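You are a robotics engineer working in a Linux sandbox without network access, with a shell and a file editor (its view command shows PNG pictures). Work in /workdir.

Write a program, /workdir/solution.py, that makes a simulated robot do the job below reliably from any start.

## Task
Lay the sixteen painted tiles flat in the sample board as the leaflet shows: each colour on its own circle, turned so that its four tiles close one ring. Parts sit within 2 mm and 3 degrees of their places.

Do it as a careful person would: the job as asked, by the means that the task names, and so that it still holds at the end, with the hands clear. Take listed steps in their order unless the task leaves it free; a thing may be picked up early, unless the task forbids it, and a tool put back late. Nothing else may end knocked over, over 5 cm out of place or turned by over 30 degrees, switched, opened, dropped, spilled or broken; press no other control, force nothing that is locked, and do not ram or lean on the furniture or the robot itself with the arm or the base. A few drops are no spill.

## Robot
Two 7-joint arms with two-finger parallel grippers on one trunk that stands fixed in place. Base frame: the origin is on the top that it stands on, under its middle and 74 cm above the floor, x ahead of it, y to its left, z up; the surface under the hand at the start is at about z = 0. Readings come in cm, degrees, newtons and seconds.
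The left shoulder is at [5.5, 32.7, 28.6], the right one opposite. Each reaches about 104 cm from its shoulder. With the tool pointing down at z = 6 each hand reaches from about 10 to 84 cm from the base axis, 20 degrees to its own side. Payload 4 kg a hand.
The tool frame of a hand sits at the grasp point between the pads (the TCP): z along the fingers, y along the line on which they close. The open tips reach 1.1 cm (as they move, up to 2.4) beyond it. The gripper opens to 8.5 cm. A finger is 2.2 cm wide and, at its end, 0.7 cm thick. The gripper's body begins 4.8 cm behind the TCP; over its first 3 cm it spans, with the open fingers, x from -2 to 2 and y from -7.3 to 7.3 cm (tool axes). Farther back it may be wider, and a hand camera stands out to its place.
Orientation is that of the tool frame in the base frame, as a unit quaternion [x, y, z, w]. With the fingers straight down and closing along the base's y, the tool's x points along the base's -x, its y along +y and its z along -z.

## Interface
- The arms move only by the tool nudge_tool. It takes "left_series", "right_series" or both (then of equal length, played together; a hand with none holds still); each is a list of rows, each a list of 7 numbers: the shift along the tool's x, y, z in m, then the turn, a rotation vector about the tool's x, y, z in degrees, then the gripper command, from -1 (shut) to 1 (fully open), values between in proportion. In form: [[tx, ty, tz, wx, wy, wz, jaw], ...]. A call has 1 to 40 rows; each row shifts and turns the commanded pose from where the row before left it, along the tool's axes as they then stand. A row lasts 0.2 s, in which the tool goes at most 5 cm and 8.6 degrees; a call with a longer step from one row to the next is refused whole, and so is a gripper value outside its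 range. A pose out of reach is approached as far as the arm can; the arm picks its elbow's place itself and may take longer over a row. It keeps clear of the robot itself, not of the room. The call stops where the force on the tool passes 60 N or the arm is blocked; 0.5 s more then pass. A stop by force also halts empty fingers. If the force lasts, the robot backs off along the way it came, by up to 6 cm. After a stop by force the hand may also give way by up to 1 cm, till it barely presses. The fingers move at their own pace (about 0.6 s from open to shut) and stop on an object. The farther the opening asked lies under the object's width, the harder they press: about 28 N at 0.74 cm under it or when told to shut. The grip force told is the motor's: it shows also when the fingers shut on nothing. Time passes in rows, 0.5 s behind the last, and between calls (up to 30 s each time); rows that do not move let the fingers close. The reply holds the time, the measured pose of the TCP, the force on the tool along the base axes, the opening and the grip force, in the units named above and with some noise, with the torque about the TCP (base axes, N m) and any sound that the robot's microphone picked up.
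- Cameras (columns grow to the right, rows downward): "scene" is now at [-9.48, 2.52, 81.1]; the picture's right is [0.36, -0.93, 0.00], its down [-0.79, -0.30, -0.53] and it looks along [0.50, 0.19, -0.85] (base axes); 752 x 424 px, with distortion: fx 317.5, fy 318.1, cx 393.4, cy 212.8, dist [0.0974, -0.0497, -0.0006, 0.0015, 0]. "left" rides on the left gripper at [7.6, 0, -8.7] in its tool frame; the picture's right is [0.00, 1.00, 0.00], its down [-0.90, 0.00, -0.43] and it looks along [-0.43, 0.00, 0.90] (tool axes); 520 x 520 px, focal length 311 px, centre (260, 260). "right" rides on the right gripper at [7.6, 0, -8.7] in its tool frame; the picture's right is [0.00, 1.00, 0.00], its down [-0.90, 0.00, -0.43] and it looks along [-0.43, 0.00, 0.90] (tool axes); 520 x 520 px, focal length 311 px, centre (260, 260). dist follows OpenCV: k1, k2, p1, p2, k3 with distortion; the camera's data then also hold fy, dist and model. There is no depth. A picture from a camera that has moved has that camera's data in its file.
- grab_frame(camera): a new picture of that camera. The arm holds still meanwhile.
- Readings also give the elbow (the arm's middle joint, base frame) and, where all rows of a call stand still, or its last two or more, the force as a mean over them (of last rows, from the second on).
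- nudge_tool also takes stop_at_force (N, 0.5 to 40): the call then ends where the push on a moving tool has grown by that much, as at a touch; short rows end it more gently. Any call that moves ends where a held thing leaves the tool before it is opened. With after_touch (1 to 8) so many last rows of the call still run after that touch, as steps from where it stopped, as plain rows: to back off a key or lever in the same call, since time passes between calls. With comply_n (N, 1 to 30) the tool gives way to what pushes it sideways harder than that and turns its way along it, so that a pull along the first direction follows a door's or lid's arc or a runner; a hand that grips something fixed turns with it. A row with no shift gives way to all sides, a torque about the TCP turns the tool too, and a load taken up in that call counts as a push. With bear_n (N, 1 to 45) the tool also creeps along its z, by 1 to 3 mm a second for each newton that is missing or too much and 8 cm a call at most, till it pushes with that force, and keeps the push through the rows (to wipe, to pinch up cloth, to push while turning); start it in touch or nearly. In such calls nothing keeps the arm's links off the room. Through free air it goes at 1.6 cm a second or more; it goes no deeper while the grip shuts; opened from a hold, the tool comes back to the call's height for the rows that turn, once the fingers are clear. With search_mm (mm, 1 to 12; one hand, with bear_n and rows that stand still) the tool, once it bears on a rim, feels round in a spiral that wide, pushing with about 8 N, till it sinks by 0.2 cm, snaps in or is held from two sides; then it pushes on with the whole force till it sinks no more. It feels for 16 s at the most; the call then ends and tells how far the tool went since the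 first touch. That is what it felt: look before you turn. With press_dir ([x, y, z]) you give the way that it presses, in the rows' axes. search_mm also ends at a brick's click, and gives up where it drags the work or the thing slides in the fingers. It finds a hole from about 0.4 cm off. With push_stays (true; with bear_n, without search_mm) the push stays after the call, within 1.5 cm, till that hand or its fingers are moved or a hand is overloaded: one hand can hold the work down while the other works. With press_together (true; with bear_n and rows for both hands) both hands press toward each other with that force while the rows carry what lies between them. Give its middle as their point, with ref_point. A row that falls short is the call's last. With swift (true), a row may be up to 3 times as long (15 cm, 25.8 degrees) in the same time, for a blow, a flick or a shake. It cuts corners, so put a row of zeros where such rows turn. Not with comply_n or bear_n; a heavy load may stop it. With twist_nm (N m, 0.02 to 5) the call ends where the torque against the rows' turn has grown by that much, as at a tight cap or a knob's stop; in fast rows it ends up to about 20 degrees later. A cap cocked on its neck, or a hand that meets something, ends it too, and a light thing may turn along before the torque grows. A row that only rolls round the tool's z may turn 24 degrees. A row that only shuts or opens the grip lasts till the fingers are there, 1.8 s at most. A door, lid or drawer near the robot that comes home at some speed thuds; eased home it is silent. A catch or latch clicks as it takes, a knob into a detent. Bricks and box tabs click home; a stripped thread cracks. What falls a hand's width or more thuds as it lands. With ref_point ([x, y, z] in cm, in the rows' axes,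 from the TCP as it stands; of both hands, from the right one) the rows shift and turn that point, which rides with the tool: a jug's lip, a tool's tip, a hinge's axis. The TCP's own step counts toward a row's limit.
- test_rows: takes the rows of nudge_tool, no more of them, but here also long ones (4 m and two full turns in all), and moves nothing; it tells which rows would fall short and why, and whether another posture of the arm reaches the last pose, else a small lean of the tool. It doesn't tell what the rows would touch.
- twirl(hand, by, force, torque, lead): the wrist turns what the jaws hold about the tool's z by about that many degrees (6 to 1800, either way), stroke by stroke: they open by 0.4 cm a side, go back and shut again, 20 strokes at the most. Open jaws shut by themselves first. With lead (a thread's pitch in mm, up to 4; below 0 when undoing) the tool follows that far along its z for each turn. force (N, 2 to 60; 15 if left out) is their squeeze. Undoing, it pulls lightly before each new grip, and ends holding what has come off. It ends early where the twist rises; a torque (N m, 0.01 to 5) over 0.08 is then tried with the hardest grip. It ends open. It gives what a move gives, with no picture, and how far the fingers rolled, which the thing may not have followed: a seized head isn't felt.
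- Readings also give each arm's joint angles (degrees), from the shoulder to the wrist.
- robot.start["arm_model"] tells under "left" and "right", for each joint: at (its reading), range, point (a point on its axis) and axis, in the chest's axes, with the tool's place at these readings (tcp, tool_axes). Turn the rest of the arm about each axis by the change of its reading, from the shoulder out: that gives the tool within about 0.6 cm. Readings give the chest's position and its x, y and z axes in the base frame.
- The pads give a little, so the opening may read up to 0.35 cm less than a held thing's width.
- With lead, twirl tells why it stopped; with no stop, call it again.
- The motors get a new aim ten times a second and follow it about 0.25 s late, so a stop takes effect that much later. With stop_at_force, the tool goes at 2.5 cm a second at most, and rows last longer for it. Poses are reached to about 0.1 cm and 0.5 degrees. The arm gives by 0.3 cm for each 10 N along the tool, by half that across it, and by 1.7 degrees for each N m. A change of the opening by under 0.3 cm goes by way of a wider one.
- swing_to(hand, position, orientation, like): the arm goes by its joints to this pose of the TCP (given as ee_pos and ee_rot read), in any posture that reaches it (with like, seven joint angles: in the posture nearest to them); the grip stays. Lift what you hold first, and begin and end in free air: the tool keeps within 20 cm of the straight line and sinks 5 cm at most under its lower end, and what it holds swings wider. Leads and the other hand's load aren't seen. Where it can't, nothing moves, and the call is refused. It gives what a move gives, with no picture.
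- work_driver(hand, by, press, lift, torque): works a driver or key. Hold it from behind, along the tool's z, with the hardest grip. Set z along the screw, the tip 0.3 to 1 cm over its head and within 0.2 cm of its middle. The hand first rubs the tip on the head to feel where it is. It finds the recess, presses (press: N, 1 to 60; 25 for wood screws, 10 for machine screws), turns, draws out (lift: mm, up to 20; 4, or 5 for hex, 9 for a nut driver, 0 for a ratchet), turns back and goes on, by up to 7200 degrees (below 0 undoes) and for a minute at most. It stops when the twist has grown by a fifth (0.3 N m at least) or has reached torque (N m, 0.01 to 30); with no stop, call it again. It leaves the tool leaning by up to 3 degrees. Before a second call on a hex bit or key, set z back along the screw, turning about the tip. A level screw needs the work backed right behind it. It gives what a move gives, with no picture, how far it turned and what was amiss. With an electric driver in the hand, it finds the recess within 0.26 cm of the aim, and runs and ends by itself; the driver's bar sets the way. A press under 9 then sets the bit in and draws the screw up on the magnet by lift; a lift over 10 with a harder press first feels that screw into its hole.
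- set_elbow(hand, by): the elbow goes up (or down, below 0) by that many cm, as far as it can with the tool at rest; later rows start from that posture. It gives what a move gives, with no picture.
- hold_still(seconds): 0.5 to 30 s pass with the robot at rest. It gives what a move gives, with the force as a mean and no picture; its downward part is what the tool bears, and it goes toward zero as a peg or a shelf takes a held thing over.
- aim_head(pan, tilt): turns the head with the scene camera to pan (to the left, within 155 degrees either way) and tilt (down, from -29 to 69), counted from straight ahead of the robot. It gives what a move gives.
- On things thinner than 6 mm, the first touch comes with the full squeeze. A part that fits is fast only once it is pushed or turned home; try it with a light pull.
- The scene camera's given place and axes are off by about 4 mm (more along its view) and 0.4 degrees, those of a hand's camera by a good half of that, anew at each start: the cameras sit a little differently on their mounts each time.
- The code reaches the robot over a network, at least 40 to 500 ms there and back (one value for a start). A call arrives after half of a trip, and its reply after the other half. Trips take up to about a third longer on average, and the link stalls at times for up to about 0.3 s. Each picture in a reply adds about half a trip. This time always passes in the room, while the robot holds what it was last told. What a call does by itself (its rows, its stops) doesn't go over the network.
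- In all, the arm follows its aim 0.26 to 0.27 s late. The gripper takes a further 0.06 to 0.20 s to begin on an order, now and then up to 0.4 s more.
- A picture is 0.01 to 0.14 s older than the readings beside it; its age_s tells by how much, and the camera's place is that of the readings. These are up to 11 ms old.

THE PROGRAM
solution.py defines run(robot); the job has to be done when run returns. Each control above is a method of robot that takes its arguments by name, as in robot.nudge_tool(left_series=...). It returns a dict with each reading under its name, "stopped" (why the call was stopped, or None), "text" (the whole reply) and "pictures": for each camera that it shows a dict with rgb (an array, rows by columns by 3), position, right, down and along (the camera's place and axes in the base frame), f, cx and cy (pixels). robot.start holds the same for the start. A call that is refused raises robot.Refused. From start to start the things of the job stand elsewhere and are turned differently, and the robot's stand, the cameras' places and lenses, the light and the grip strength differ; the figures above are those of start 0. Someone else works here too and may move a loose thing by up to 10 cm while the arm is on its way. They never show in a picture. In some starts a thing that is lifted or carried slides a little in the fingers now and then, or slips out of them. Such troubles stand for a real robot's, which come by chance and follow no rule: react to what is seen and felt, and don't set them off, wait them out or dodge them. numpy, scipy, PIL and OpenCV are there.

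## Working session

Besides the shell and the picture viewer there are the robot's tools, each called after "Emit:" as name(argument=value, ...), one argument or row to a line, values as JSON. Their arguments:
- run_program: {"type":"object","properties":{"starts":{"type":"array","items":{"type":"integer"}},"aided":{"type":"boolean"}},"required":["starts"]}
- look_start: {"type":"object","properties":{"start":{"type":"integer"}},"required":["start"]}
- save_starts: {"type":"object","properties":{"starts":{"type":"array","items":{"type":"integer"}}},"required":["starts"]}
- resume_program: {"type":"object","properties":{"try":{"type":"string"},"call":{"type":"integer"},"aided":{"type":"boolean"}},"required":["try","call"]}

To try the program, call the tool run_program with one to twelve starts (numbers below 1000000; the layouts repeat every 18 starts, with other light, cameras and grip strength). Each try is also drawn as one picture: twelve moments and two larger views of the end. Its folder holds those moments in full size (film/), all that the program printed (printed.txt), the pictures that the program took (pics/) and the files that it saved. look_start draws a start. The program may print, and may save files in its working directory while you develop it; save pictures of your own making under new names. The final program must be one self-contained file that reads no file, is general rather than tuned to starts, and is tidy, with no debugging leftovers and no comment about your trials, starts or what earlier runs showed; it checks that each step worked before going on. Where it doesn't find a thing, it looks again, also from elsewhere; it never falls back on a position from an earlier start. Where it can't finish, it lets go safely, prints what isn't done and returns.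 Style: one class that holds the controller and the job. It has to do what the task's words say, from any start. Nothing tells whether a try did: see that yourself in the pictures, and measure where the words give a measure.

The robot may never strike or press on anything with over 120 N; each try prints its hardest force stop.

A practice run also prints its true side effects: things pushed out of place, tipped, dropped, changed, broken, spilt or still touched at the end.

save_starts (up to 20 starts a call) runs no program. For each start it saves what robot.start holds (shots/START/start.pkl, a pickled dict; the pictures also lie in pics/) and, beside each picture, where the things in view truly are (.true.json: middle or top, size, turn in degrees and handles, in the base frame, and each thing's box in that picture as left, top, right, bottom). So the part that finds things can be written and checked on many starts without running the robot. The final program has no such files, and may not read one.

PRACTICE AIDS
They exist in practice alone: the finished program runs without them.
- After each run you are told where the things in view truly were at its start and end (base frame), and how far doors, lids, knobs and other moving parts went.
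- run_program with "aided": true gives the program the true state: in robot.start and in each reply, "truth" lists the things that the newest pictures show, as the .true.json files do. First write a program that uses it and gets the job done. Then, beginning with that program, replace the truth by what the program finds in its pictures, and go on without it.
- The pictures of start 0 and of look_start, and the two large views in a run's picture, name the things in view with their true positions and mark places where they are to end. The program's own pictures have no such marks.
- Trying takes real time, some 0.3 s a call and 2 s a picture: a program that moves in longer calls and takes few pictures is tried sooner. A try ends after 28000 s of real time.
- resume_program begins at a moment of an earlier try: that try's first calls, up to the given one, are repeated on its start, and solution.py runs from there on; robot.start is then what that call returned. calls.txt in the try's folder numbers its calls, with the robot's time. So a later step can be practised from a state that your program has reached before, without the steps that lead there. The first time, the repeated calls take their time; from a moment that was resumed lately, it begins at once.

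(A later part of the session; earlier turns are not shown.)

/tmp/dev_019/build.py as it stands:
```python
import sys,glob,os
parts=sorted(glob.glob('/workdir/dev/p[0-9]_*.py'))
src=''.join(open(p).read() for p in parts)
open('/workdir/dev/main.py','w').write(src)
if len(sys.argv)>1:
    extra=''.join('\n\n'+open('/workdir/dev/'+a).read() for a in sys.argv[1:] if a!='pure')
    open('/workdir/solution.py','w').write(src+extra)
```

```bash
cd /workdir; cat dev/p4_see.py
```

```text
    # ------------------------------------------------------------------ pictures

    @staticmethod
    def camera_pose(picture):
        pose = frame(*picture["position"])
        axes = np.transpose([picture["right"], picture["down"], picture["along"]])
        pose[:3, :3] = Rotation.from_matrix(axes).as_matrix()
        return pose

    def view(self, picture, arm=None, tool=None):
        """A picture with its camera, and with a mask of where the robot does not block it.

        With a tool pose, the camera is put where the hand would hold it then."""
        given = self.camera_pose(picture) if tool is None else tool @ arm.mount
        view = Record(rgb=np.asarray(picture["rgb"], np.float32), given=given, pose=given, tool=None,
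                      focal=np.array([picture["f"], picture.get("fy", picture["f"])]),
                      centre=np.array([picture["cx"], picture["cy"]]) - 0.5,
                      lens=np.array(picture.get("dist", np.zeros(5))))
        view.open = np.ones(view.rgb.shape[:2], np.uint8)
        if arm:
            view.pose, view.tool = given @ motion(arm.mount_error), given @ inv(arm.mount)
            width = self.now[arm.name + "_grip_width"]
            tip, half = np.interp(width, *TIP_REACH), width / 2
            self.hide(view, view.tool, lattice([-4, 3.9], [-4, 4], [-7.6]))
            for side in (-1, 1):
                finger = lattice([-1.2, 1.2], side * (half + np.array([-0.03, 0.9])), [tip + 0.1, tip - 4])
                joints = lattice([-2.0, 2.0], side * (half + np.array([-0.4, 3.6])), [tip - 3.6, -6.5])
                self.hide(view, view.tool, finger)
                self.hide(view, view.tool, joints)
        centres, radii = self.robot_balls(without=arm)
        for centre, radius in zip(apply(inv(view.pose), centres), radii):
            if centre[2] > radius:
                self.hide(view, view.pose, centre + 1.1 * radius * circle(range(0, 360, 30))
                          @ np.linalg.svd(centre[None])[2][[1, 2, 0]])
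        return view

    def photo(self, arm=None):
        """A new view from a hand's camera, or else from the head's."""
        camera = arm.name if arm else "scene"
        return self.view(self.robot.grab_frame(camera=camera)["pictures"][camera], arm)

    @staticmethod
    def project(view, points):
        local = (points - view.pose[:3, 3]) @ view.pose[:3, :3]
        flat = local[..., :2] / np.maximum(local[..., 2:], 0.1)
        if view.lens.any():
            square = np.minimum((flat ** 2).sum(-1, keepdims=True), 2.0)
            flat = flat * (1 + view.lens[0] * square + view.lens[1] * square ** 2)
        return flat * view.focal + view.centre

    def sample(self, view, image, points):
        """What an image of this view holds at these points; zero outside it."""
        pixels = self.project(view, points).clip(-1e4, 1e4).astype(np.float32)
        return cv2.remap(image, pixels if pixels.ndim == 3 else pixels[:, None], None, cv2.INTER_LINEAR).reshape(
            points.shape[:-1] + image.shape[2:])

    def hide(self, view, pose, corners, mask=None):
        """Strike the part of a convex body that is before the camera from the view's mask, or another."""
        corners = apply(inv(view.pose) @ pose, corners.reshape(-1, 3))
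        ahead, behind = corners[corners[:, 2] > 0.5], corners[corners[:, 2] <= 0.5]
        cuts = [a + (b - a) * (a[2] - 0.5) / (a[2] - b[2]) for a in ahead for b in behind]
        if len(ahead):
            pixels = self.project(view, apply(view.pose, [*ahead, *cuts]))
            cv2.fillConvexPoly(view.open if mask is None else mask, cv2.convexHull(np.int32(pixels.round())), 0)

    def mask(self, view, tiles=(), board=False):
        """The view's mask without the leaflet, the held tile and these other things."""
        mask = view.open.copy()
        if self.leaflet is not None:
            ends = LEAFLET_LENGTH / 2 + 0.5
            self.hide(view, self.leaflet, np.array([(x, *p) for x in (-ends, ends) for p in LEAFLET_PROFILE]), mask)
        if board:
            self.hide(view, self.board, lattice([-13.4, 13.4], [-15, 13.4], [0, 2.7]), mask)
        if self.held and view.tool is not None:
            tiles = [*tiles, view.tool @ self.held.pose]
        for pose in tiles:
            self.hide(view, pose, lattice([-2.7, 2.7], [-2.7, 2.7], [0.05, -TILE_HEIGHT]), mask)
        return mask

    @staticmethod
    def tints(view):
        light = np.log(blurred(view.rgb, 0.8) + 6)
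        return np.dstack([light[..., 1] - light[..., 0], light[..., 2] - light[..., 1]])

    def table_share(self, view):
        """For each pixel 1 if it has the colour of the table on which the robot stands."""
        tints = self.tints(view)
        if self.table_tint is None:
            around = circle(range(-90, 91, 3)) * np.arange(8, 22)[:, None, None]
            self.table_tint = np.median(self.sample(view, tints, around)[self.sample(view, view.open, around) > 0], 0)
        return (norm(tints - self.table_tint, axis=2) < 0.5 * norm(self.table_tint)).astype(np.float32)

    @staticmethod
    def best_match(images, patterns, turns, scale):
        """For each pixel the best sum of the patterns' fits over these turns, and that turn."""
        half = len(patterns[0]) // 2
        images = [np.pad(np.float32(image), half) for image in images]
        scores = np.array([sum(cv2.matchTemplate(
            image, cv2.warpAffine(np.float32(pattern), cv2.getRotationMatrix2D((half, half), turn, 1), pattern.shape),
            cv2.TM_CCORR) for image, pattern in zip(images, patterns)) for turn in turns])
        return scores.max(0) / scale, np.asarray(turns)[scores.argmax(0)]

    # ------------------------------------------------------------------ the table and the leaflet

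    def find_table(self, views):
        """Find the table's outline."""
        points = lattice(np.arange(-100, 150.0), np.arange(-150, 150.0), [0])
        seen = sum(self.sample(view, self.table_share(view) * view.open, points) > 0.5 for view in views)
        seen = cv2.morphologyEx(np.uint8(seen > 0), cv2.MORPH_OPEN, np.ones((3, 3), np.uint8))
        _, labels, stats, _ = cv2.connectedComponentsWithStats(seen)
        top = (seen > 0) & (stats[labels, cv2.CC_STAT_AREA] > 150)
        if not top.any():
            raise RuntimeError("the table is not in sight")
        middle, size, yaw = cv2.minAreaRect(points[top, :2].astype(np.float32))
        self.table = Record(pose=frame(*middle, 0, yaw), half=np.array(size) / 2 + 0.5)

    def find_walls(self, elbow_room):
        """Bounds for the arms, in the table's axes: walls may stand right at its edges, unless an arm is out there."""
        to_table, (centres, radii) = inv(self.table.pose), self.robot_balls()
        shoulders, self.walls = apply(to_table, [arm.shoulder for arm in self.arms])[:, :2], []
        for side in (-1, 1):
            inside = np.maximum(self.table.half - 1.7, (side * shoulders).max(0) + elbow_room)
            taken = (side * apply(to_table, centres)[:, :2] + radii[:, None])[len(MAST_BALLS):].max(0)
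            self.walls.append(side * np.where(taken > self.table.half + 6, taken + MARGIN, inside))

    def on_table(self, points, rim=0.0):
        return (abs(apply(inv(self.table.pose), points)[..., :2]) < self.table.half - rim).all(-1)

    def table_plan(self, height):
        """Points 0.5 cm apart over the whole table."""
        reach = abs(self.table.pose[:2, :2]) @ self.table.half
        return lattice(*(np.arange(m - r, m + r, 0.5) for m, r in zip(self.table.pose[:2, 3], reach)), [height])

    def find_board_from_afar(self, view):
        """The board's rough pose, by its dark frame and pale panes, or None."""
        points = self.table_plan(FRAME_Z)
        known = self.sample(view, view.open, points) * self.on_table(points)
        other = 1 - self.sample(view, self.table_share(view), points)
        light = self.sample(view, view.rgb.mean(2), points)
        dark = np.clip(2 - 1.6 * light / np.median(light[known * (1 - other) > 0.5]), 0, 1) * other

        local = lattice(np.arange(-21, 21.1, 0.5), np.arange(-21, 21.1, 0.5), [0])[..., :2]
        rim = (abs(local + [0, LABEL_WIDTH / 2]) - [BOARD_HALF, BOARD_HALF + LABEL_WIDTH / 2]).max(-1)
        pane = abs(abs(local) - PANES[1]).max(-1) < PANE_HALF
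        bars = (abs(local).max(-1) < BOARD_HALF) & ~pane
        outline = np.float32((rim < 0) & (rim > -2)) - ((rim > 0) & (rim < 2))
        score, turn = self.best_match([known * (other - 0.5), known * dark],
                                      [outline / abs(outline).sum(), bars / bars.sum() - pane / pane.sum()],
                                      range(0, 360, 3), 1.0)
        best = np.unravel_index(score.argmax(), score.shape)
        self.note("board score", score[best])
        return frame(*points[best][:2], 0, turn[best]) if score[best] > 0.45 else None

    def find_leaflet(self, view):
        """Find the leaflet by its long, pale lower edge; keep the known place if it is hidden."""
        points = self.table_plan(0)
        known = self.sample(view, view.open, points) * self.on_table(points, 1.5)
        known = known * (self.board_distance(points) > 0.5)
        table = self.sample(view, self.table_share(view), points)
        light = self.sample(view, view.rgb.mean(2), points)
        pale = (1 - table) * (light > 0.8 * np.median(light[known * table > 0.5]))

        local = lattice(np.arange(-23, 23.1, 0.5), np.arange(-23, 23.1, 0.5), [0])
        along, depth = abs(local[..., 0]) <= LEAFLET_LENGTH / 2, local[..., 1]
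        front, back = np.float32(along & (depth < 0) & (depth > -1.6)), np.float32(along & (depth > 0) & (depth < 1.6))
        score, turn = self.best_match([known * table, known * pale], [front - back, back - front],
                                      np.arange(0, 360, 1.5), 2 * front.sum())
        needed = 0.6
        if self.leaflet is not None:
            shift = norm(points - self.leaflet[:3, 3], axis=2)
            score, needed = score * (shift < 20), 0.15 + score[shift < 1.5].max(initial=needed)
        best = np.unravel_index(score.argmax(), score.shape)
        self.note("leaflet score", score[best], needed, points[best], turn[best])
        if score[best] > needed:
            self.leaflet = frame(*points[best], turn[best])

    # ------------------------------------------------------------------ the board

    @staticmethod
    def outline_board():
        """Points on the board's edges, and on the rings of the tiles once they are laid."""
        paper, face, edges = FLOOR_Z + 0.03, FLOOR_Z + TILE_HEIGHT, []

        def add(place, way, section, spread=1.0, cell=-1):
            """The way leads from pale to dark; the section is three of (offset along it, height)."""
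            edges.append(([(*(place + offset * way), z) for offset, z in section], (*way, 0), spread, cell))

        for quarter in range(4):
            out, along = frame(yaw=90 * quarter)[:2, :2].T
            for number, pane in enumerate(PANES):
                for way in circle(90 * quarter + np.arange(10, 81, 7))[:, :2]:
                    add(pane + CIRCLE_RADII[0] * way, way, [(0, paper)] * 3)
                    add(pane + CIRCLE_RADII[1] * way, -way, [(0, paper)] * 3)
                    add(pane + 0.27 * (out + along) + 4.72 * way, -way, [(0, face)] * 3, 2.0, 4 * number + quarter)
                for offset in np.outer([-1, 1], np.arange(0.8, 4.5, 0.45)).ravel():
                    add(pane + PANE_HALF * out + offset * along, out, [(0, paper), (0, FRAME_Z - 0.17), (0.12, FRAME_Z)])
            half, top = (BOARD_HALF + LABEL_WIDTH, FLOOR_Z) if quarter == 3 else (BOARD_HALF, FRAME_Z)
            for offset in np.arange(-11.5, 11.6, 0.5):
                add(half * out + offset * along, -out, [(0.1, 0), (0.1, top - 0.1), (0.2, top)], 2.5)
        sections, ways, spreads, cells = map(np.array, zip(*edges))
        return Record(sections=sections, ways=ways, spreads=spreads, cells=cells, outer=sections[:, 0, 2] == 0)

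    def trace_board(self, view, board, reach):
        """Look for the board's edges within reach of where they should be."""
        edges, eye = self.outlines, apply(inv(board), view.pose[:3, 3])
        shadows = eye + (edges.sections - eye) * eye[2] / (eye[2] - edges.sections[..., 2:])
        row, offsets = np.arange(len(shadows)), np.linspace(-reach, reach, 33)
        points = edges.sections[row, (shadows * edges.ways[:, None]).sum(2).argmin(1)]
        lines = apply(board, points[:, None] + offsets[:, None] * edges.ways[:, None])
        loose, filled = [tile.pose for tile in self.tiles], [i for i, cell in enumerate(self.cells) if cell.filled]
        visible = (self.sample(view, self.mask(view, loose + self.laid()), lines).all(1) & (edges.cells < 0)
                   | self.sample(view, self.mask(view, loose), lines).all(1) & np.isin(edges.cells, filled))

        colours = self.sample(view, view.rgb, lines) + 8
        pale = np.where(edges.outer[:, None], 1.5 * np.log(colours[..., 1] / colours[..., 0]),
                        colours.min(2) / colours.min(2).max(1, keepdims=True))
        fall = -np.gradient(cv2.GaussianBlur(pale, (9, 1), 1.5, borderType=cv2.BORDER_REPLICATE), axis=1)
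        peak = fall[:, 1:-1].argmax(1) + 1
        before, top, after = (fall[row, peak + shift] for shift in (-1, 0, 1))
        offset = offsets[peak] + np.clip((before - after) / (before - 2 * top + after - 1e-9), -1, 1) * reach / 32
        found = visible & (pale[row, (peak - 8).clip(0)] - pale[row, (peak + 8).clip(0, 32)] > 0.15) & (top >= after)
        sights = apply(inv(view.pose) @ board, points + offset[:, None] * edges.ways)[found]
        return Record(points=points[found], ways=edges.ways[found], sights=sights, inner=~edges.outer[found],
                      spreads=edges.spreads[found] * (0.02 + norm(sights, axis=1) / view.focal[0]),
                      expected=(visible & ~edges.outer).sum())

    def fit_board(self, views, board, reaches, arm=None):
        """Fit the board's pose to the views; with an arm, its camera's mounting as well.

        Gives the pose and the share of the visible edge points that agree with it."""
        for reach in reaches:
            traces = [self.trace_board(view, board, reach) for view in views]

            def misfit(change):
                errors = [change[:3] * [1, 1, 0.2], change[3:] * 2]
                to_board = inv(board @ frame(change[0], change[1], 0, change[2]))
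                for view, trace in zip(views, traces):
                    camera = to_board @ (view.given @ motion(change[3:]) if arm else view.pose)
                    eye, rays = camera[:3, 3], trace.sights @ camera[:3, :3].T
                    hits = eye + rays * ((trace.points[:, 2] - eye[2]) / rays[:, 2])[:, None]
                    errors.append(((hits - trace.points) * trace.ways).sum(1) / trace.spreads)
                return np.concatenate(errors)

            fit = least_squares(misfit, np.r_[0, 0, 0, arm.mount_error if arm else []], loss="soft_l1", f_scale=0.3)
            board = board @ frame(fit.x[0], fit.x[1], 0, fit.x[2])
            if arm:
                arm.mount_error = fit.x[3:]
                for view in views:
                    view.pose = view.given @ motion(arm.mount_error)
        agreeing = (abs(fit.fun[len(fit.x):]) < 1)[np.concatenate([trace.inner for trace in traces])].sum()
        self.note("board fit", board[:2, 3], yaw_of(board), agreeing, sum(t.expected for t in traces), np.median(abs(fit.fun)))
        return board, (agreeing + 3) / (sum(trace.expected for trace in traces) + 3)

    def read_circles(self, view):
        """Give each cell the colour of the circle in its pane."""
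        arcs, likeness = circle([angle for angle in range(0, 360, 5) if 15 < angle % 90 < 75]), []
        for pane in PANES:
            middle = self.board @ frame(*pane, FLOOR_Z)
            ink, paper = (apply(middle, radius * arcs) for radius in (np.mean(CIRCLE_RADII), 3.0))
            seen = self.sample(view, view.open, ink) * self.sample(view, view.open, paper) > 0
            ratio = self.sample(view, view.rgb, ink)[seen] / self.sample(view, view.rgb, paper)[seen]
            likeness.append(self.ink_likeness(1 - np.median(ratio, 0)) if seen.sum() > 4 else np.zeros(4))
        colours = [list(INKS)[i] for i in linear_sum_assignment(np.array(likeness), maximize=True)[1]]
        self.cells = [Record(colour=colour, filled=False, presses=0,
                             pose=frame(*pane, FLOOR_Z + TILE_HEIGHT, turn) @ frame(CELL_OFFSET, CELL_OFFSET))
                      for colour, pane in zip(colours, PANES) for turn in (0, 90, 180, 270)]

    # ------------------------------------------------------------------ the tiles

    @staticmethod
    def paint_ornament():
        """A tile's face as points, and how dark the paint is at each."""
        points = lattice(np.arange(-37, 38) / 16, np.arange(-37, 38) / 16, [0])
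        places = points[..., :2] + TILE_WIDTH / 2
        radius = norm(places - 0.12, axis=2)

        def cover(depth):
            return np.clip(depth / 0.08 + 0.5, 0, 1)

        ink = np.maximum(0.41 * cover(radius - 3.95), cover(radius - 4.12)) * cover(4.72 - radius)
        for darkness, half_width, course in STROKES:
            if len(course) > 1:
                spline = make_interp_spline(np.linspace(0, 1, len(course)), course, k=min(3, len(course) - 1))
                course = spline(np.linspace(0, 1, 80))
            ink = np.maximum(ink, darkness * cover(half_width - cKDTree(course).query(places)[0]))
        return Record(points=points, ink=np.maximum(ink, ink.T).astype(np.float32),
                      band=abs(radius - 4.42) < 0.18)

    @staticmethod
    def ink_likeness(absorbed):
        inks = np.array(list(INKS.values()))
        return inks @ absorbed / norm(inks, axis=1) / (norm(absorbed) + 1e-6)

    def fit_tile(self, view, pose, mask, level=False):
        """Fit the ornament to a tile near this pose, or give None.  A level tile keeps its height."""
        face, eye = self.ornament, view.pose[:3, 3]
        grain = norm(pose[:3, 3] - eye) / view.focal[0]
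        for stage, blur in enumerate([0.28] * 3 + [0.18] * 3 + [0.11] * 2 + [0.06] * 3):
            seen = self.sample(view, mask, apply(pose, face.points)) > 0
            if seen.mean() < 0.55:
                return None
            # Only the detail is compared, so that shade and gloss do not count.
            fine, wide = 16 * max(blur, 0.6 * grain), 16 * (0.25 + 2 * blur)
            light = np.log(self.sample(view, view.rgb, apply(pose, face.points)) + 20)
            detail = (blurred(light, fine, seen) - blurred(light, wide, seen))[seen]
            ink = blurred(face.ink, np.hypot(fine, 10 * grain), seen) - blurred(face.ink, wide, seen)
            slope = ink[seen] @ detail / (ink[seen] @ ink[seen])
            shown = detail @ slope / (slope @ slope + 1e-9)
            if slope.min() > -0.05 or (match := np.corrcoef(shown, ink[seen])[0, 1]) < (0.55 if stage > 2 else 0.15):
                return None

            # How the ornament would slide over the tile's plane if the tile shifted or turned.
            points = face.points[seen]
            rays = points - apply(inv(pose), eye)
            slide = 16 * np.stack(np.gradient(ink), -1)[seen]
            slide = np.c_[slide, -(slide * rays[:, :2]).sum(1) / rays[:, 2]]
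            moves = np.c_[slide, np.radians(np.cross(points, slide))]
            moves[:, 2:5] *= stage > 2 and not level
            terms = np.c_[-moves, ink[seen, None] * (points + [0, 0, 1])]
            trust = np.ones(len(shown))
            for _ in range(2):
                weighted = terms.T * trust
                change = np.linalg.solve(weighted @ terms + np.diag([.3] * 3 + [.003] * 6), weighted @ shown)
                trust = 1 / (1 + ((shown - terms @ change) / 0.15) ** 2)
            pose = pose @ motion(np.clip(change[:6], [-.5] * 3 + [-8] * 3, [.5] * 3 + [8] * 3))
        if match < 0.72 or (seen & face.band).sum() < 50:
            return None
        absorbed = 1 - np.exp(np.median(light[seen & face.band], 0) - np.median(light[seen & (face.ink < 0.01)], 0))
        return Record(pose=pose, colour=list(INKS)[self.ink_likeness(absorbed).argmax()], match=match, grain=grain)

    def tile_planes(self, eye):
        """Where a tile's face may be, as a pose and half sizes: on the table, on the board, leaning on it."""
        planes = [(frame(*eye[:2], TILE_HEIGHT), (42, 42)), (raised(self.board, FRAME_Z + TILE_HEIGHT), (17, 18))]
        for quarter, slope in product(range(4), (25, 45)):
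            edge = frame(yaw=90 * quarter) @ frame(BOARD_HALF + LABEL_WIDTH * (quarter == 3), 0, FRAME_Z, pitch=slope)
            planes.append((self.board @ edge @ frame(1.5, 0, TILE_HEIGHT), (5, 18)))
        return planes

    def find_tiles(self, view):
        """The tiles in a hand's view, except those that are laid."""
        mask, eye = self.mask(view), view.pose[:3, 3]
        light = blurred(view.rgb[..., 1] + view.rgb.min(2), max(0.5, 0.1 * view.focal[0] / eye[2]))
        disc = np.float32(norm(lattice(range(-9, 10), range(-9, 10), [0]), axis=2) <= 9.3)
        pattern = blurred(self.ornament.ink, 3.5)[1::4, 1::4]
        pattern = (np.average(pattern, weights=disc) - pattern) * disc
        laid, found = self.laid(), []
        for plane, halves in self.tile_planes(eye):
            local = lattice(*(np.arange(-half, half, 0.25) for half in halves), [0])
            points = apply(plane, local)
            plan = blurred(self.sample(view, light, points), 0.7)
            mean, square = (self.best_match([image], [disc], [0], disc.sum())[0] for image in (plan, plan ** 2))
            spread = np.sqrt(np.maximum(square - mean ** 2, (0.04 * mean + 1) ** 2) * disc.sum())
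            score, turn = self.best_match([plan], [pattern], range(0, 360, 12), spread * norm(pattern))
            if tilt_of(plane) > 1:
                mask = self.mask(view, laid + [tile.pose for tile in found])
            score *= self.sample(view, mask, points) * (abs(local[..., :2]) < np.subtract(halves, 2.5)).all(-1)
            score *= self.on_table(points, -3) & (norm(points - eye, axis=2) < 55)
            score *= (self.board_distance(points) > 1.5) | (plane[2, 3] > TILE_HEIGHT)
            peaks = np.argwhere((score > 0.5) & (score == cv2.dilate(score, np.ones((13, 13)))))
            for peak in sorted(map(tuple, peaks), key=lambda at: -score[at])[:30]:
                guess = plane @ frame(*local[peak], turn[peak])
                known = laid + [tile.pose for tile in found]
                if any(gap(guess, tile.pose)[0] < 3 for tile in found) or any(near(guess, pose, 0.9, 15) for pose in laid):
                    continue
                tile = self.measure_tile(view, guess, mask)
                if tile and not any(near(tile.pose, pose, 0.7, 15) for pose in known):
                    found.append(tile)
        return found

    def measure_tile(self, view, guess, mask):
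        """Fit a loose tile: flat on the table, unless the picture clearly shows it otherwise."""
        free = self.fit_tile(view, guess, mask)
        eye, rough = view.pose[:3, 3], free.pose if free else guess
        place = eye + (rough[:3, 3] - eye) * (eye[2] - TILE_HEIGHT) / (eye[2] - rough[2, 3])
        flat = self.fit_tile(view, frame(*place, yaw_of(rough)), mask, level=True)
        propped = free and (rough[2, 3] > TILE_HEIGHT + 0.25 or tilt_of(rough) > 7)
        if flat and self.board_distance(place) > 2 and not (propped and 1 - flat.match > 1.5 * (1 - free.match) + 0.01):
            return flat
        return free if free and 0.3 < rough[2, 3] < 5 and tilt_of(rough) < 60 else None

    def note(self, *words):
        pass
```

```bash
cd /workdir; cat dev/p5_plan.py dev/p6_look.py; python3 dev/build.py debug.py; ls runs
```

```text
    # ------------------------------------------------------------------ planning a tile's move

    @staticmethod
    def grip(quarter, lean, depth, shift=0.0):
        """The tool's pose in the frame of a tile that it holds.  It leans with its camera on top."""
        tool = frame(pitch=lean) @ DOWN
        corners = apply(tool, lattice([-1.1, 1.1], [0], [np.interp(TILE_WIDTH, *TIP_REACH)]))
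        bite = np.interp(lean, [-28, 28], corners[::-1, 0])
        return frame(yaw=90 * quarter) @ frame(shift - bite, 0, -depth - corners[:, 2].min()) @ tool

    @staticmethod
    def backed_off(tool):
        """Where the hand comes from and goes back to, and from where it sees the tile."""
        return raised(tool @ frame(z=-4), 3.5)

    def laid(self):
        return [self.board @ cell.pose for cell in self.cells if cell.filled]

    def empty_cells(self, colour=None):
        return [cell for cell in self.cells if not cell.filled and colour in (None, cell.colour)]

    def next_cells(self, colour):
        """The cells to fill next.  The second tile goes beside the first, so that only the last is boxed in."""
        empty = self.empty_cells(colour)
        if len(empty) != 3:
            return empty
        first = next(cell for cell in self.cells if cell.filled and cell.colour == colour)
        return [cell for cell in empty if gap(first.pose, cell.pose)[1] < 135]

    @staticmethod
    def stations(move):
        """The tool's poses for taking the tile, with it lifted a little, over its goal and in its goal."""
        take = move.tile.pose @ move.skew @ move.grip
        return [take, raised(take, max(2.0, CARRY_Z - move.tile.pose[2, 3])),
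                raised(move.goal, CARRY_Z - move.goal[2, 3]) @ move.grip, move.goal @ move.grip]

    def path_through(self, poses):
        return [pose for start, end in zip(poses, poses[1:]) for pose in self.path(start, end)]

    def plan_move(self, move):
        """Complete a move with the posture to begin it in; tell whether there is one."""
        arm, stations = move.arm, self.stations(move)
        first, last = self.backed_off(stations[0]), self.backed_off(stations[-1])
        face = apply(inv(move.grip), lattice([-2.5, 0, 2.5], [-2.5, 0, 2.5], [0]).reshape(-1, 3))
        faces = np.array([apply(tool, face) for tool in self.path_through(stations[:3])])
        room = self.free_distances(arm, faces).min((0, 2))
        if room.min() < min(MARGIN, room[0] - 0.1):
            return False
        starts = self.clear_postures(arm, first)[0]
        if not len(starts) or not len(self.clear_postures(arm, last)[0]):
            return False
        course, able = self.follow(arm, starts, self.path_through([first, *stations, last]))
        course = course[able]
        room = self.clearance(arm, course.reshape(-1, 7), working=True).reshape(course.shape[:2]).min(1)
        room = np.minimum(room, self.joint_room(arm, course).min(1) / 5)
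        if not (room > MARGIN).any():
            return False
        costs = np.where(room > MARGIN, self.effort(arm, course[:, 0]) + 20 / room.clip(MARGIN, 4), np.inf)
        move.posture, move.cost = course[costs.argmin(), 0], move.cost + costs.min()
        return True

    def room_to_take(self, move):
        """How much room the fingers have when they take the move's tile."""
        others = self.laid() + [other.pose for other in self.tiles if other is not move.tile]
        return self.finger_room(move.tile.pose @ move.skew @ move.grip, move.opening, others)

    def takings(self, arm, tile, ways, depth):
        """The ways in which the arm can take the tile, as moves without a goal.  Tight spots allow less depth."""
        moves = [Record(arm=arm, tile=tile, skew=frame(yaw=skew), opening=WIDE if skew else OPEN,
                        grip=self.grip(quarter, lean, depth, shift), cost=abs(lean) + 10 * shift + 4 * abs(skew))
                 for quarter, lean, shift, skew in ways]
        takes = [tile.pose @ move.skew @ move.grip for move in moves]
        for move in (moves[i] for i in np.unique(self.clear_postures(arm, takes, working=True)[1])):
            lack = max(0.0, 0.12 - self.room_to_take(move))
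            move.grip, move.depth = raised(move.grip, lack), depth - lack
            move.cost += 100 * lack + self.random.uniform(0, 30) * max(0, self.setbacks - 1)
            if move.depth > SCANT and self.room_to_take(move) > 0.05:
                yield move

    def plan_laying(self, tiles, choices=4):
        """The best of some moves that bring one of these tiles straight into a cell, or None."""
        ways, moves = list(product(range(4), (0, 15, -15, 30), [0], [0])), []
        for tile in tiles:
            for taking, cell in product(self.takings(self.layer, tile, ways, PLAIN), self.next_cells(tile.colour)):
                move = Record(**vars(taking), cell=cell, goal=self.board @ cell.pose)
                move.cost += gap(tile.pose, move.goal)[1] / 30
                if self.finger_room(move.goal @ move.grip, OPEN, self.laid()) < -0.3:   # it has to be let fall
                    move.grip, move.cost = raised(move.grip, max(0.0, move.depth - SHALLOW)), move.cost + 100
                moves.append(move)
        moves.sort(key=lambda move: move.cost)
        return min(islice(filter(self.plan_move, moves), choices), key=lambda move: move.cost, default=None)

    def free_places(self, tile):
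        """Some places, nearest first, where a tile is out of the way and easy to take again."""
        spots = self.spots[np.argsort(norm(self.spots - tile.pose[:3, 3], axis=1))]
        reach = norm((spots - self.layer.shoulder)[:, :2], axis=1)
        free = (self.on_table(spots, 6) & (self.board_distance(spots) > 5.5) & (reach > 28) & (reach < 68)
                & (self.free_distances(self.layer, spots).min(0) > 8))
        for other in self.tiles:
            free &= (norm(spots - other.pose[:3, 3], axis=1) > 8.5) | (other is tile)
        places = []
        for spot in spots[free]:
            if all(norm(spot - place) > 7 for place in places):
                places.append(spot)
        return places[:12]

    def plan_fetching(self, tiles):
        """A move that brings one of these tiles to where it can be laid from, or None."""
        ways, moves = list(product(range(4), (0, 15, -15, 30, -30, 45, 55, 63), (0, 1.2), (0, 14, -14, 26, -26))), []
        for tile, arm in product(tiles, self.arms):
            places = list(enumerate(self.free_places(tile)))
            for taking, (rank, place), turn in product(self.takings(arm, tile, ways, DEEP), places, (0, 35, -35, 80, -80)):
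                move = Record(**vars(taking), cell=None, goal=frame(*place, yaw_of(tile.pose @ taking.skew) + turn))
                move.cost += 6 * rank + abs(turn) / 4 + 20 * (arm is not self.arm)
                moves.append(move)
        moves.sort(key=lambda move: move.cost)
        for move in filter(self.plan_move, moves[:2500]):
            move.tile.pose, now = move.goal, move.tile.pose
            onward = self.plan_laying([move.tile], choices=1)
            move.tile.pose = now
            if onward:
                return move
        return None

    def plan_next(self, colour):
        """A move that helps to lay this colour, or None.  Tiles that lie on other things go first."""
        wanted = [tile for tile in self.tiles if tile.colour == colour]
        on_top = [tile for tile in self.tiles if tile.pose[2, 3] > TILE_HEIGHT + 0.3]
        in_the_way = [other for other in self.tiles
                      if other.colour != colour and any(gap(other.pose, tile.pose)[0] < 8 for tile in wanted)]
        for tiles in (on_top, wanted, in_the_way):
            move = self.plan_laying([tile for tile in tiles if tile.colour == colour]) or self.plan_fetching(tiles)
            if move:
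                return move
        return None

    # ------------------------------------------------------------------ keeping track of things

    def take_stock(self):
        """With the arms out of the way, find the board and the leaflet, and where tiles may lie."""
        for arm in sorted(self.arms, key=lambda arm: arm is not self.arm):
            self.work_with(arm)
            self.park()
        views = []
        for pan, tilt in ((0, 62), (30, 55), (-30, 55)):
            self.now = self.robot.aim_head(pan=pan, tilt=tilt)
            views.append(self.photo())
            self.find_table(views)
            self.find_walls(elbow_room=7.0)
            board = self.find_board_from_afar(views[-1])
            if board is not None:
                self.board = board
                self.find_leaflet(views[-1])
                if self.leaflet is not None:
                    break
        else:
            raise RuntimeError("the board or the leaflet is not in sight")

        points = self.table_plan(TILE_HEIGHT)
        known = self.sample(views[-1], self.mask(views[-1], board=True), points)
        other = np.uint8(known * (self.sample(views[-1], self.table_share(views[-1]), points) < 0.5))
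        doubt = 0.002 + 0.03 * (1 - known) * (self.board_distance(points) > 0) + blurred(cv2.erode(other, np.ones((5, 5))), 1)
        room = self.on_table(points, 2.5) & (self.leaflet_distance(points) > 2)
        self.spots, self.doubt = (grid[::4, ::4][room[::4, ::4]] for grid in (points, doubt))
        self.tiles = []
        self.layer = self.layer or max(self.arms, key=self.ease_of_laying)
        for arm in sorted(self.arms, key=lambda arm: arm is self.layer):
            self.measure_board(arm)

    def ease_of_laying(self, arm):
        tools = [self.board @ frame(*1.4 * pane, FLOOR_Z + TILE_HEIGHT) @ self.grip(quarter, 0, PLAIN)
                 for pane, quarter in product(PANES, range(4))]
        return np.bincount(self.clear_postures(arm, tools, working=True)[1] // 4, minlength=4).min()

    @staticmethod
    def viewpoint(arm, target, yaw, lean, distance):
        """The tool's pose at which its camera looks at the target."""
        camera = frame(yaw=yaw, pitch=lean) @ DOWN @ arm.mount
        camera[:3, 3] = target - distance * camera[:3, 2]
        return camera @ inv(arm.mount)

    def look_from(self, arm, tools):
        """Take a picture with the tool at the handiest of these poses; None if none is in reach."""
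        postures = self.clear_postures(arm, tools)[0]
        if not len(postures):
            return None
        self.work_with(arm)
        costs = self.effort(arm, postures) + 20 / self.clearance(arm, postures).clip(MARGIN, 5)
        return self.photo(arm) if self.travel(postures[costs.argmin()]) else None

    def measure_board(self, arm):
        """Measure the board from far, near and several sides, which also tells how the hand's camera sits."""
        views = []
        for lean, distance in ((25, 30), (0, 20), (40, 20), (10, 27)):
            tools = [self.viewpoint(arm, self.board[:3, 3], yaw, lean, distance) for yaw in range(0, 360, 10)]
            view = self.look_from(arm, [tool for tool in tools if all(gap(tool, seen.tool)[1] > 55 for seen in views)])
            if view:
                views.append(view)
        if len(views) < 2 and arm is not self.layer:
            return
        if not views:
            raise RuntimeError("the board is out of reach")
        before, (board, share) = arm.mount_error, self.fit_board(views, self.board, (2.0, 1.0, 0.6))
        board, share = self.fit_board(views, board, (0.6, 0.4, 0.25, 0.25), arm)
        if share < 0.7:
            arm.mount_error = before
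            raise RuntimeError("the board is not where it seemed to be")
        self.board = board
        if not self.cells and arm is self.layer:
            self.read_circles(views[0])
        for view in views:
            self.notice(view)

    def coverage(self, view):
        """For each spot, the chance that this view shows a tile that lies there."""
        sights = self.spots - view.pose[:3, 3]
        visible = self.sample(view, self.mask(view), self.spots[:, None] + 3 * circle(range(0, 360, 45))).mean(1)
        close = (norm(sights, axis=1) < 46) & (norm(sights[:, :2], axis=1) < -1.1 * sights[:, 2])
        return close * np.interp(visible, (0.5, 0.9, 1), (0, 0.5, 0.97)) * np.where(self.board_distance(self.spots) < 4, 0.7, 1)

    def suspect(self, place, spread=7.0):
        """Note that a tile lies somewhere near a place."""
        self.doubt += np.exp(-0.5 * (norm(self.spots - place, axis=1) / spread) ** 2) * 3 / spread ** 2

    def notice(self, view):
        """Bring what is known of the tiles up to date with a hand's view."""
        found, coverage = self.find_tiles(view), self.coverage(view)
        self.doubt *= 1 - coverage
        for tile in list(self.tiles):
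            place = tile.pose[:3, 3]
            again = [new for new in found if norm(new.pose[:3, 3] - place) < 2.5]
            if again and again[0].grain > 1.3 * tile.grain and near(again[0].pose, tile.pose, 0.8, 8):
                found = [new for new in found if new is not again[0]]
            elif again or coverage[norm(self.spots - place, axis=1).argmin()] > 0.6:
                self.forget(tile, spread=None if again else 7)
        for tile in found:
            cell = self.cell_under(tile)
            if cell and self.is_seated(tile, cell):
                cell.filled = True
            else:
                self.tiles.append(tile)
        self.note("tiles", len(self.tiles), "laid", len(self.laid()), [(t.colour, t.pose[:3, 3], yaw_of(t.pose), t.match) for t in found])

    def forget(self, tile, spread=None):
        self.tiles = [other for other in self.tiles if other is not tile]
        if spread:
            self.suspect(tile.pose[:3, 3], spread)

    def cell_under(self, tile):
        """The empty cell of its colour that a tile lies in or nearly in, or None."""
        return next((cell for cell in self.empty_cells(tile.colour)
                     if near(self.board @ cell.pose, tile.pose, 1.2, 20)), None)

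    def is_seated(self, tile, cell):
        """Whether a close view shows the tile flat in the cell.  One that was pressed home gets more slack."""
        error = step_between(self.board @ cell.pose, tile.pose)
        self.note("seat", error, tile.grain, tile.match)
        errors = norm(error[:2]) / 0.13, max(error[2] / 0.08, -error[2] / 0.16), norm(error[3:5]) / 1.6, abs(error[5]) / 1.8
        return tile.grain < 0.08 and max(errors) < 1 + 0.2 * min(cell.presses, 2)

    def look_around(self):
        """Take the picture that is likeliest to show a tile that is not yet known."""
        best, choice = 0, None
        targets = self.spots[self.random.choice(len(self.spots), 70, p=self.doubt / self.doubt.sum())]
        for arm in self.arms:
            tools = [self.viewpoint(arm, target, *self.random.uniform((0, 0, 26), (360, 65, 38))) for target in targets]
            postures, index = self.clear_postures(arm, tools)
            for i in np.unique(index):
                view = self.view(self.robot.start["pictures"][arm.name], arm, tools[i])
                worth = self.doubt @ self.coverage(view) / (8 + self.effort(arm, postures[index == i]).min())
                if worth > best:
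                    best, choice = worth, (arm, [tools[i]])
        if choice and (view := self.look_from(*choice)):
            self.notice(view)
        self.doubt = self.doubt * 0.9 + 0.1 * self.doubt.mean()

    def find_missing_tiles(self):
        for _ in range(14):
            colours = [tile.colour for tile in self.tiles]
            if all(colours.count(colour) >= len(self.empty_cells(colour)) for colour in INKS):
                break
            self.look_around()
002_start1
003_start2
004_start0
005_start0
006_start0
007_start0
008_start0
008_start13
008_start2
009_start0
010_start0
011_start0
012_start1
012_start2
012_start3
012_start4
013_start2
014_start13
014_start15
014_start5
014_start6
015_start15
016_start6
017_start10
017_start11
017_start7
017_start8
017_start9
018_start10
019_start0
019_start12
019_start14
019_start16
019_start17
019_start20
019_start28
019_start33
```

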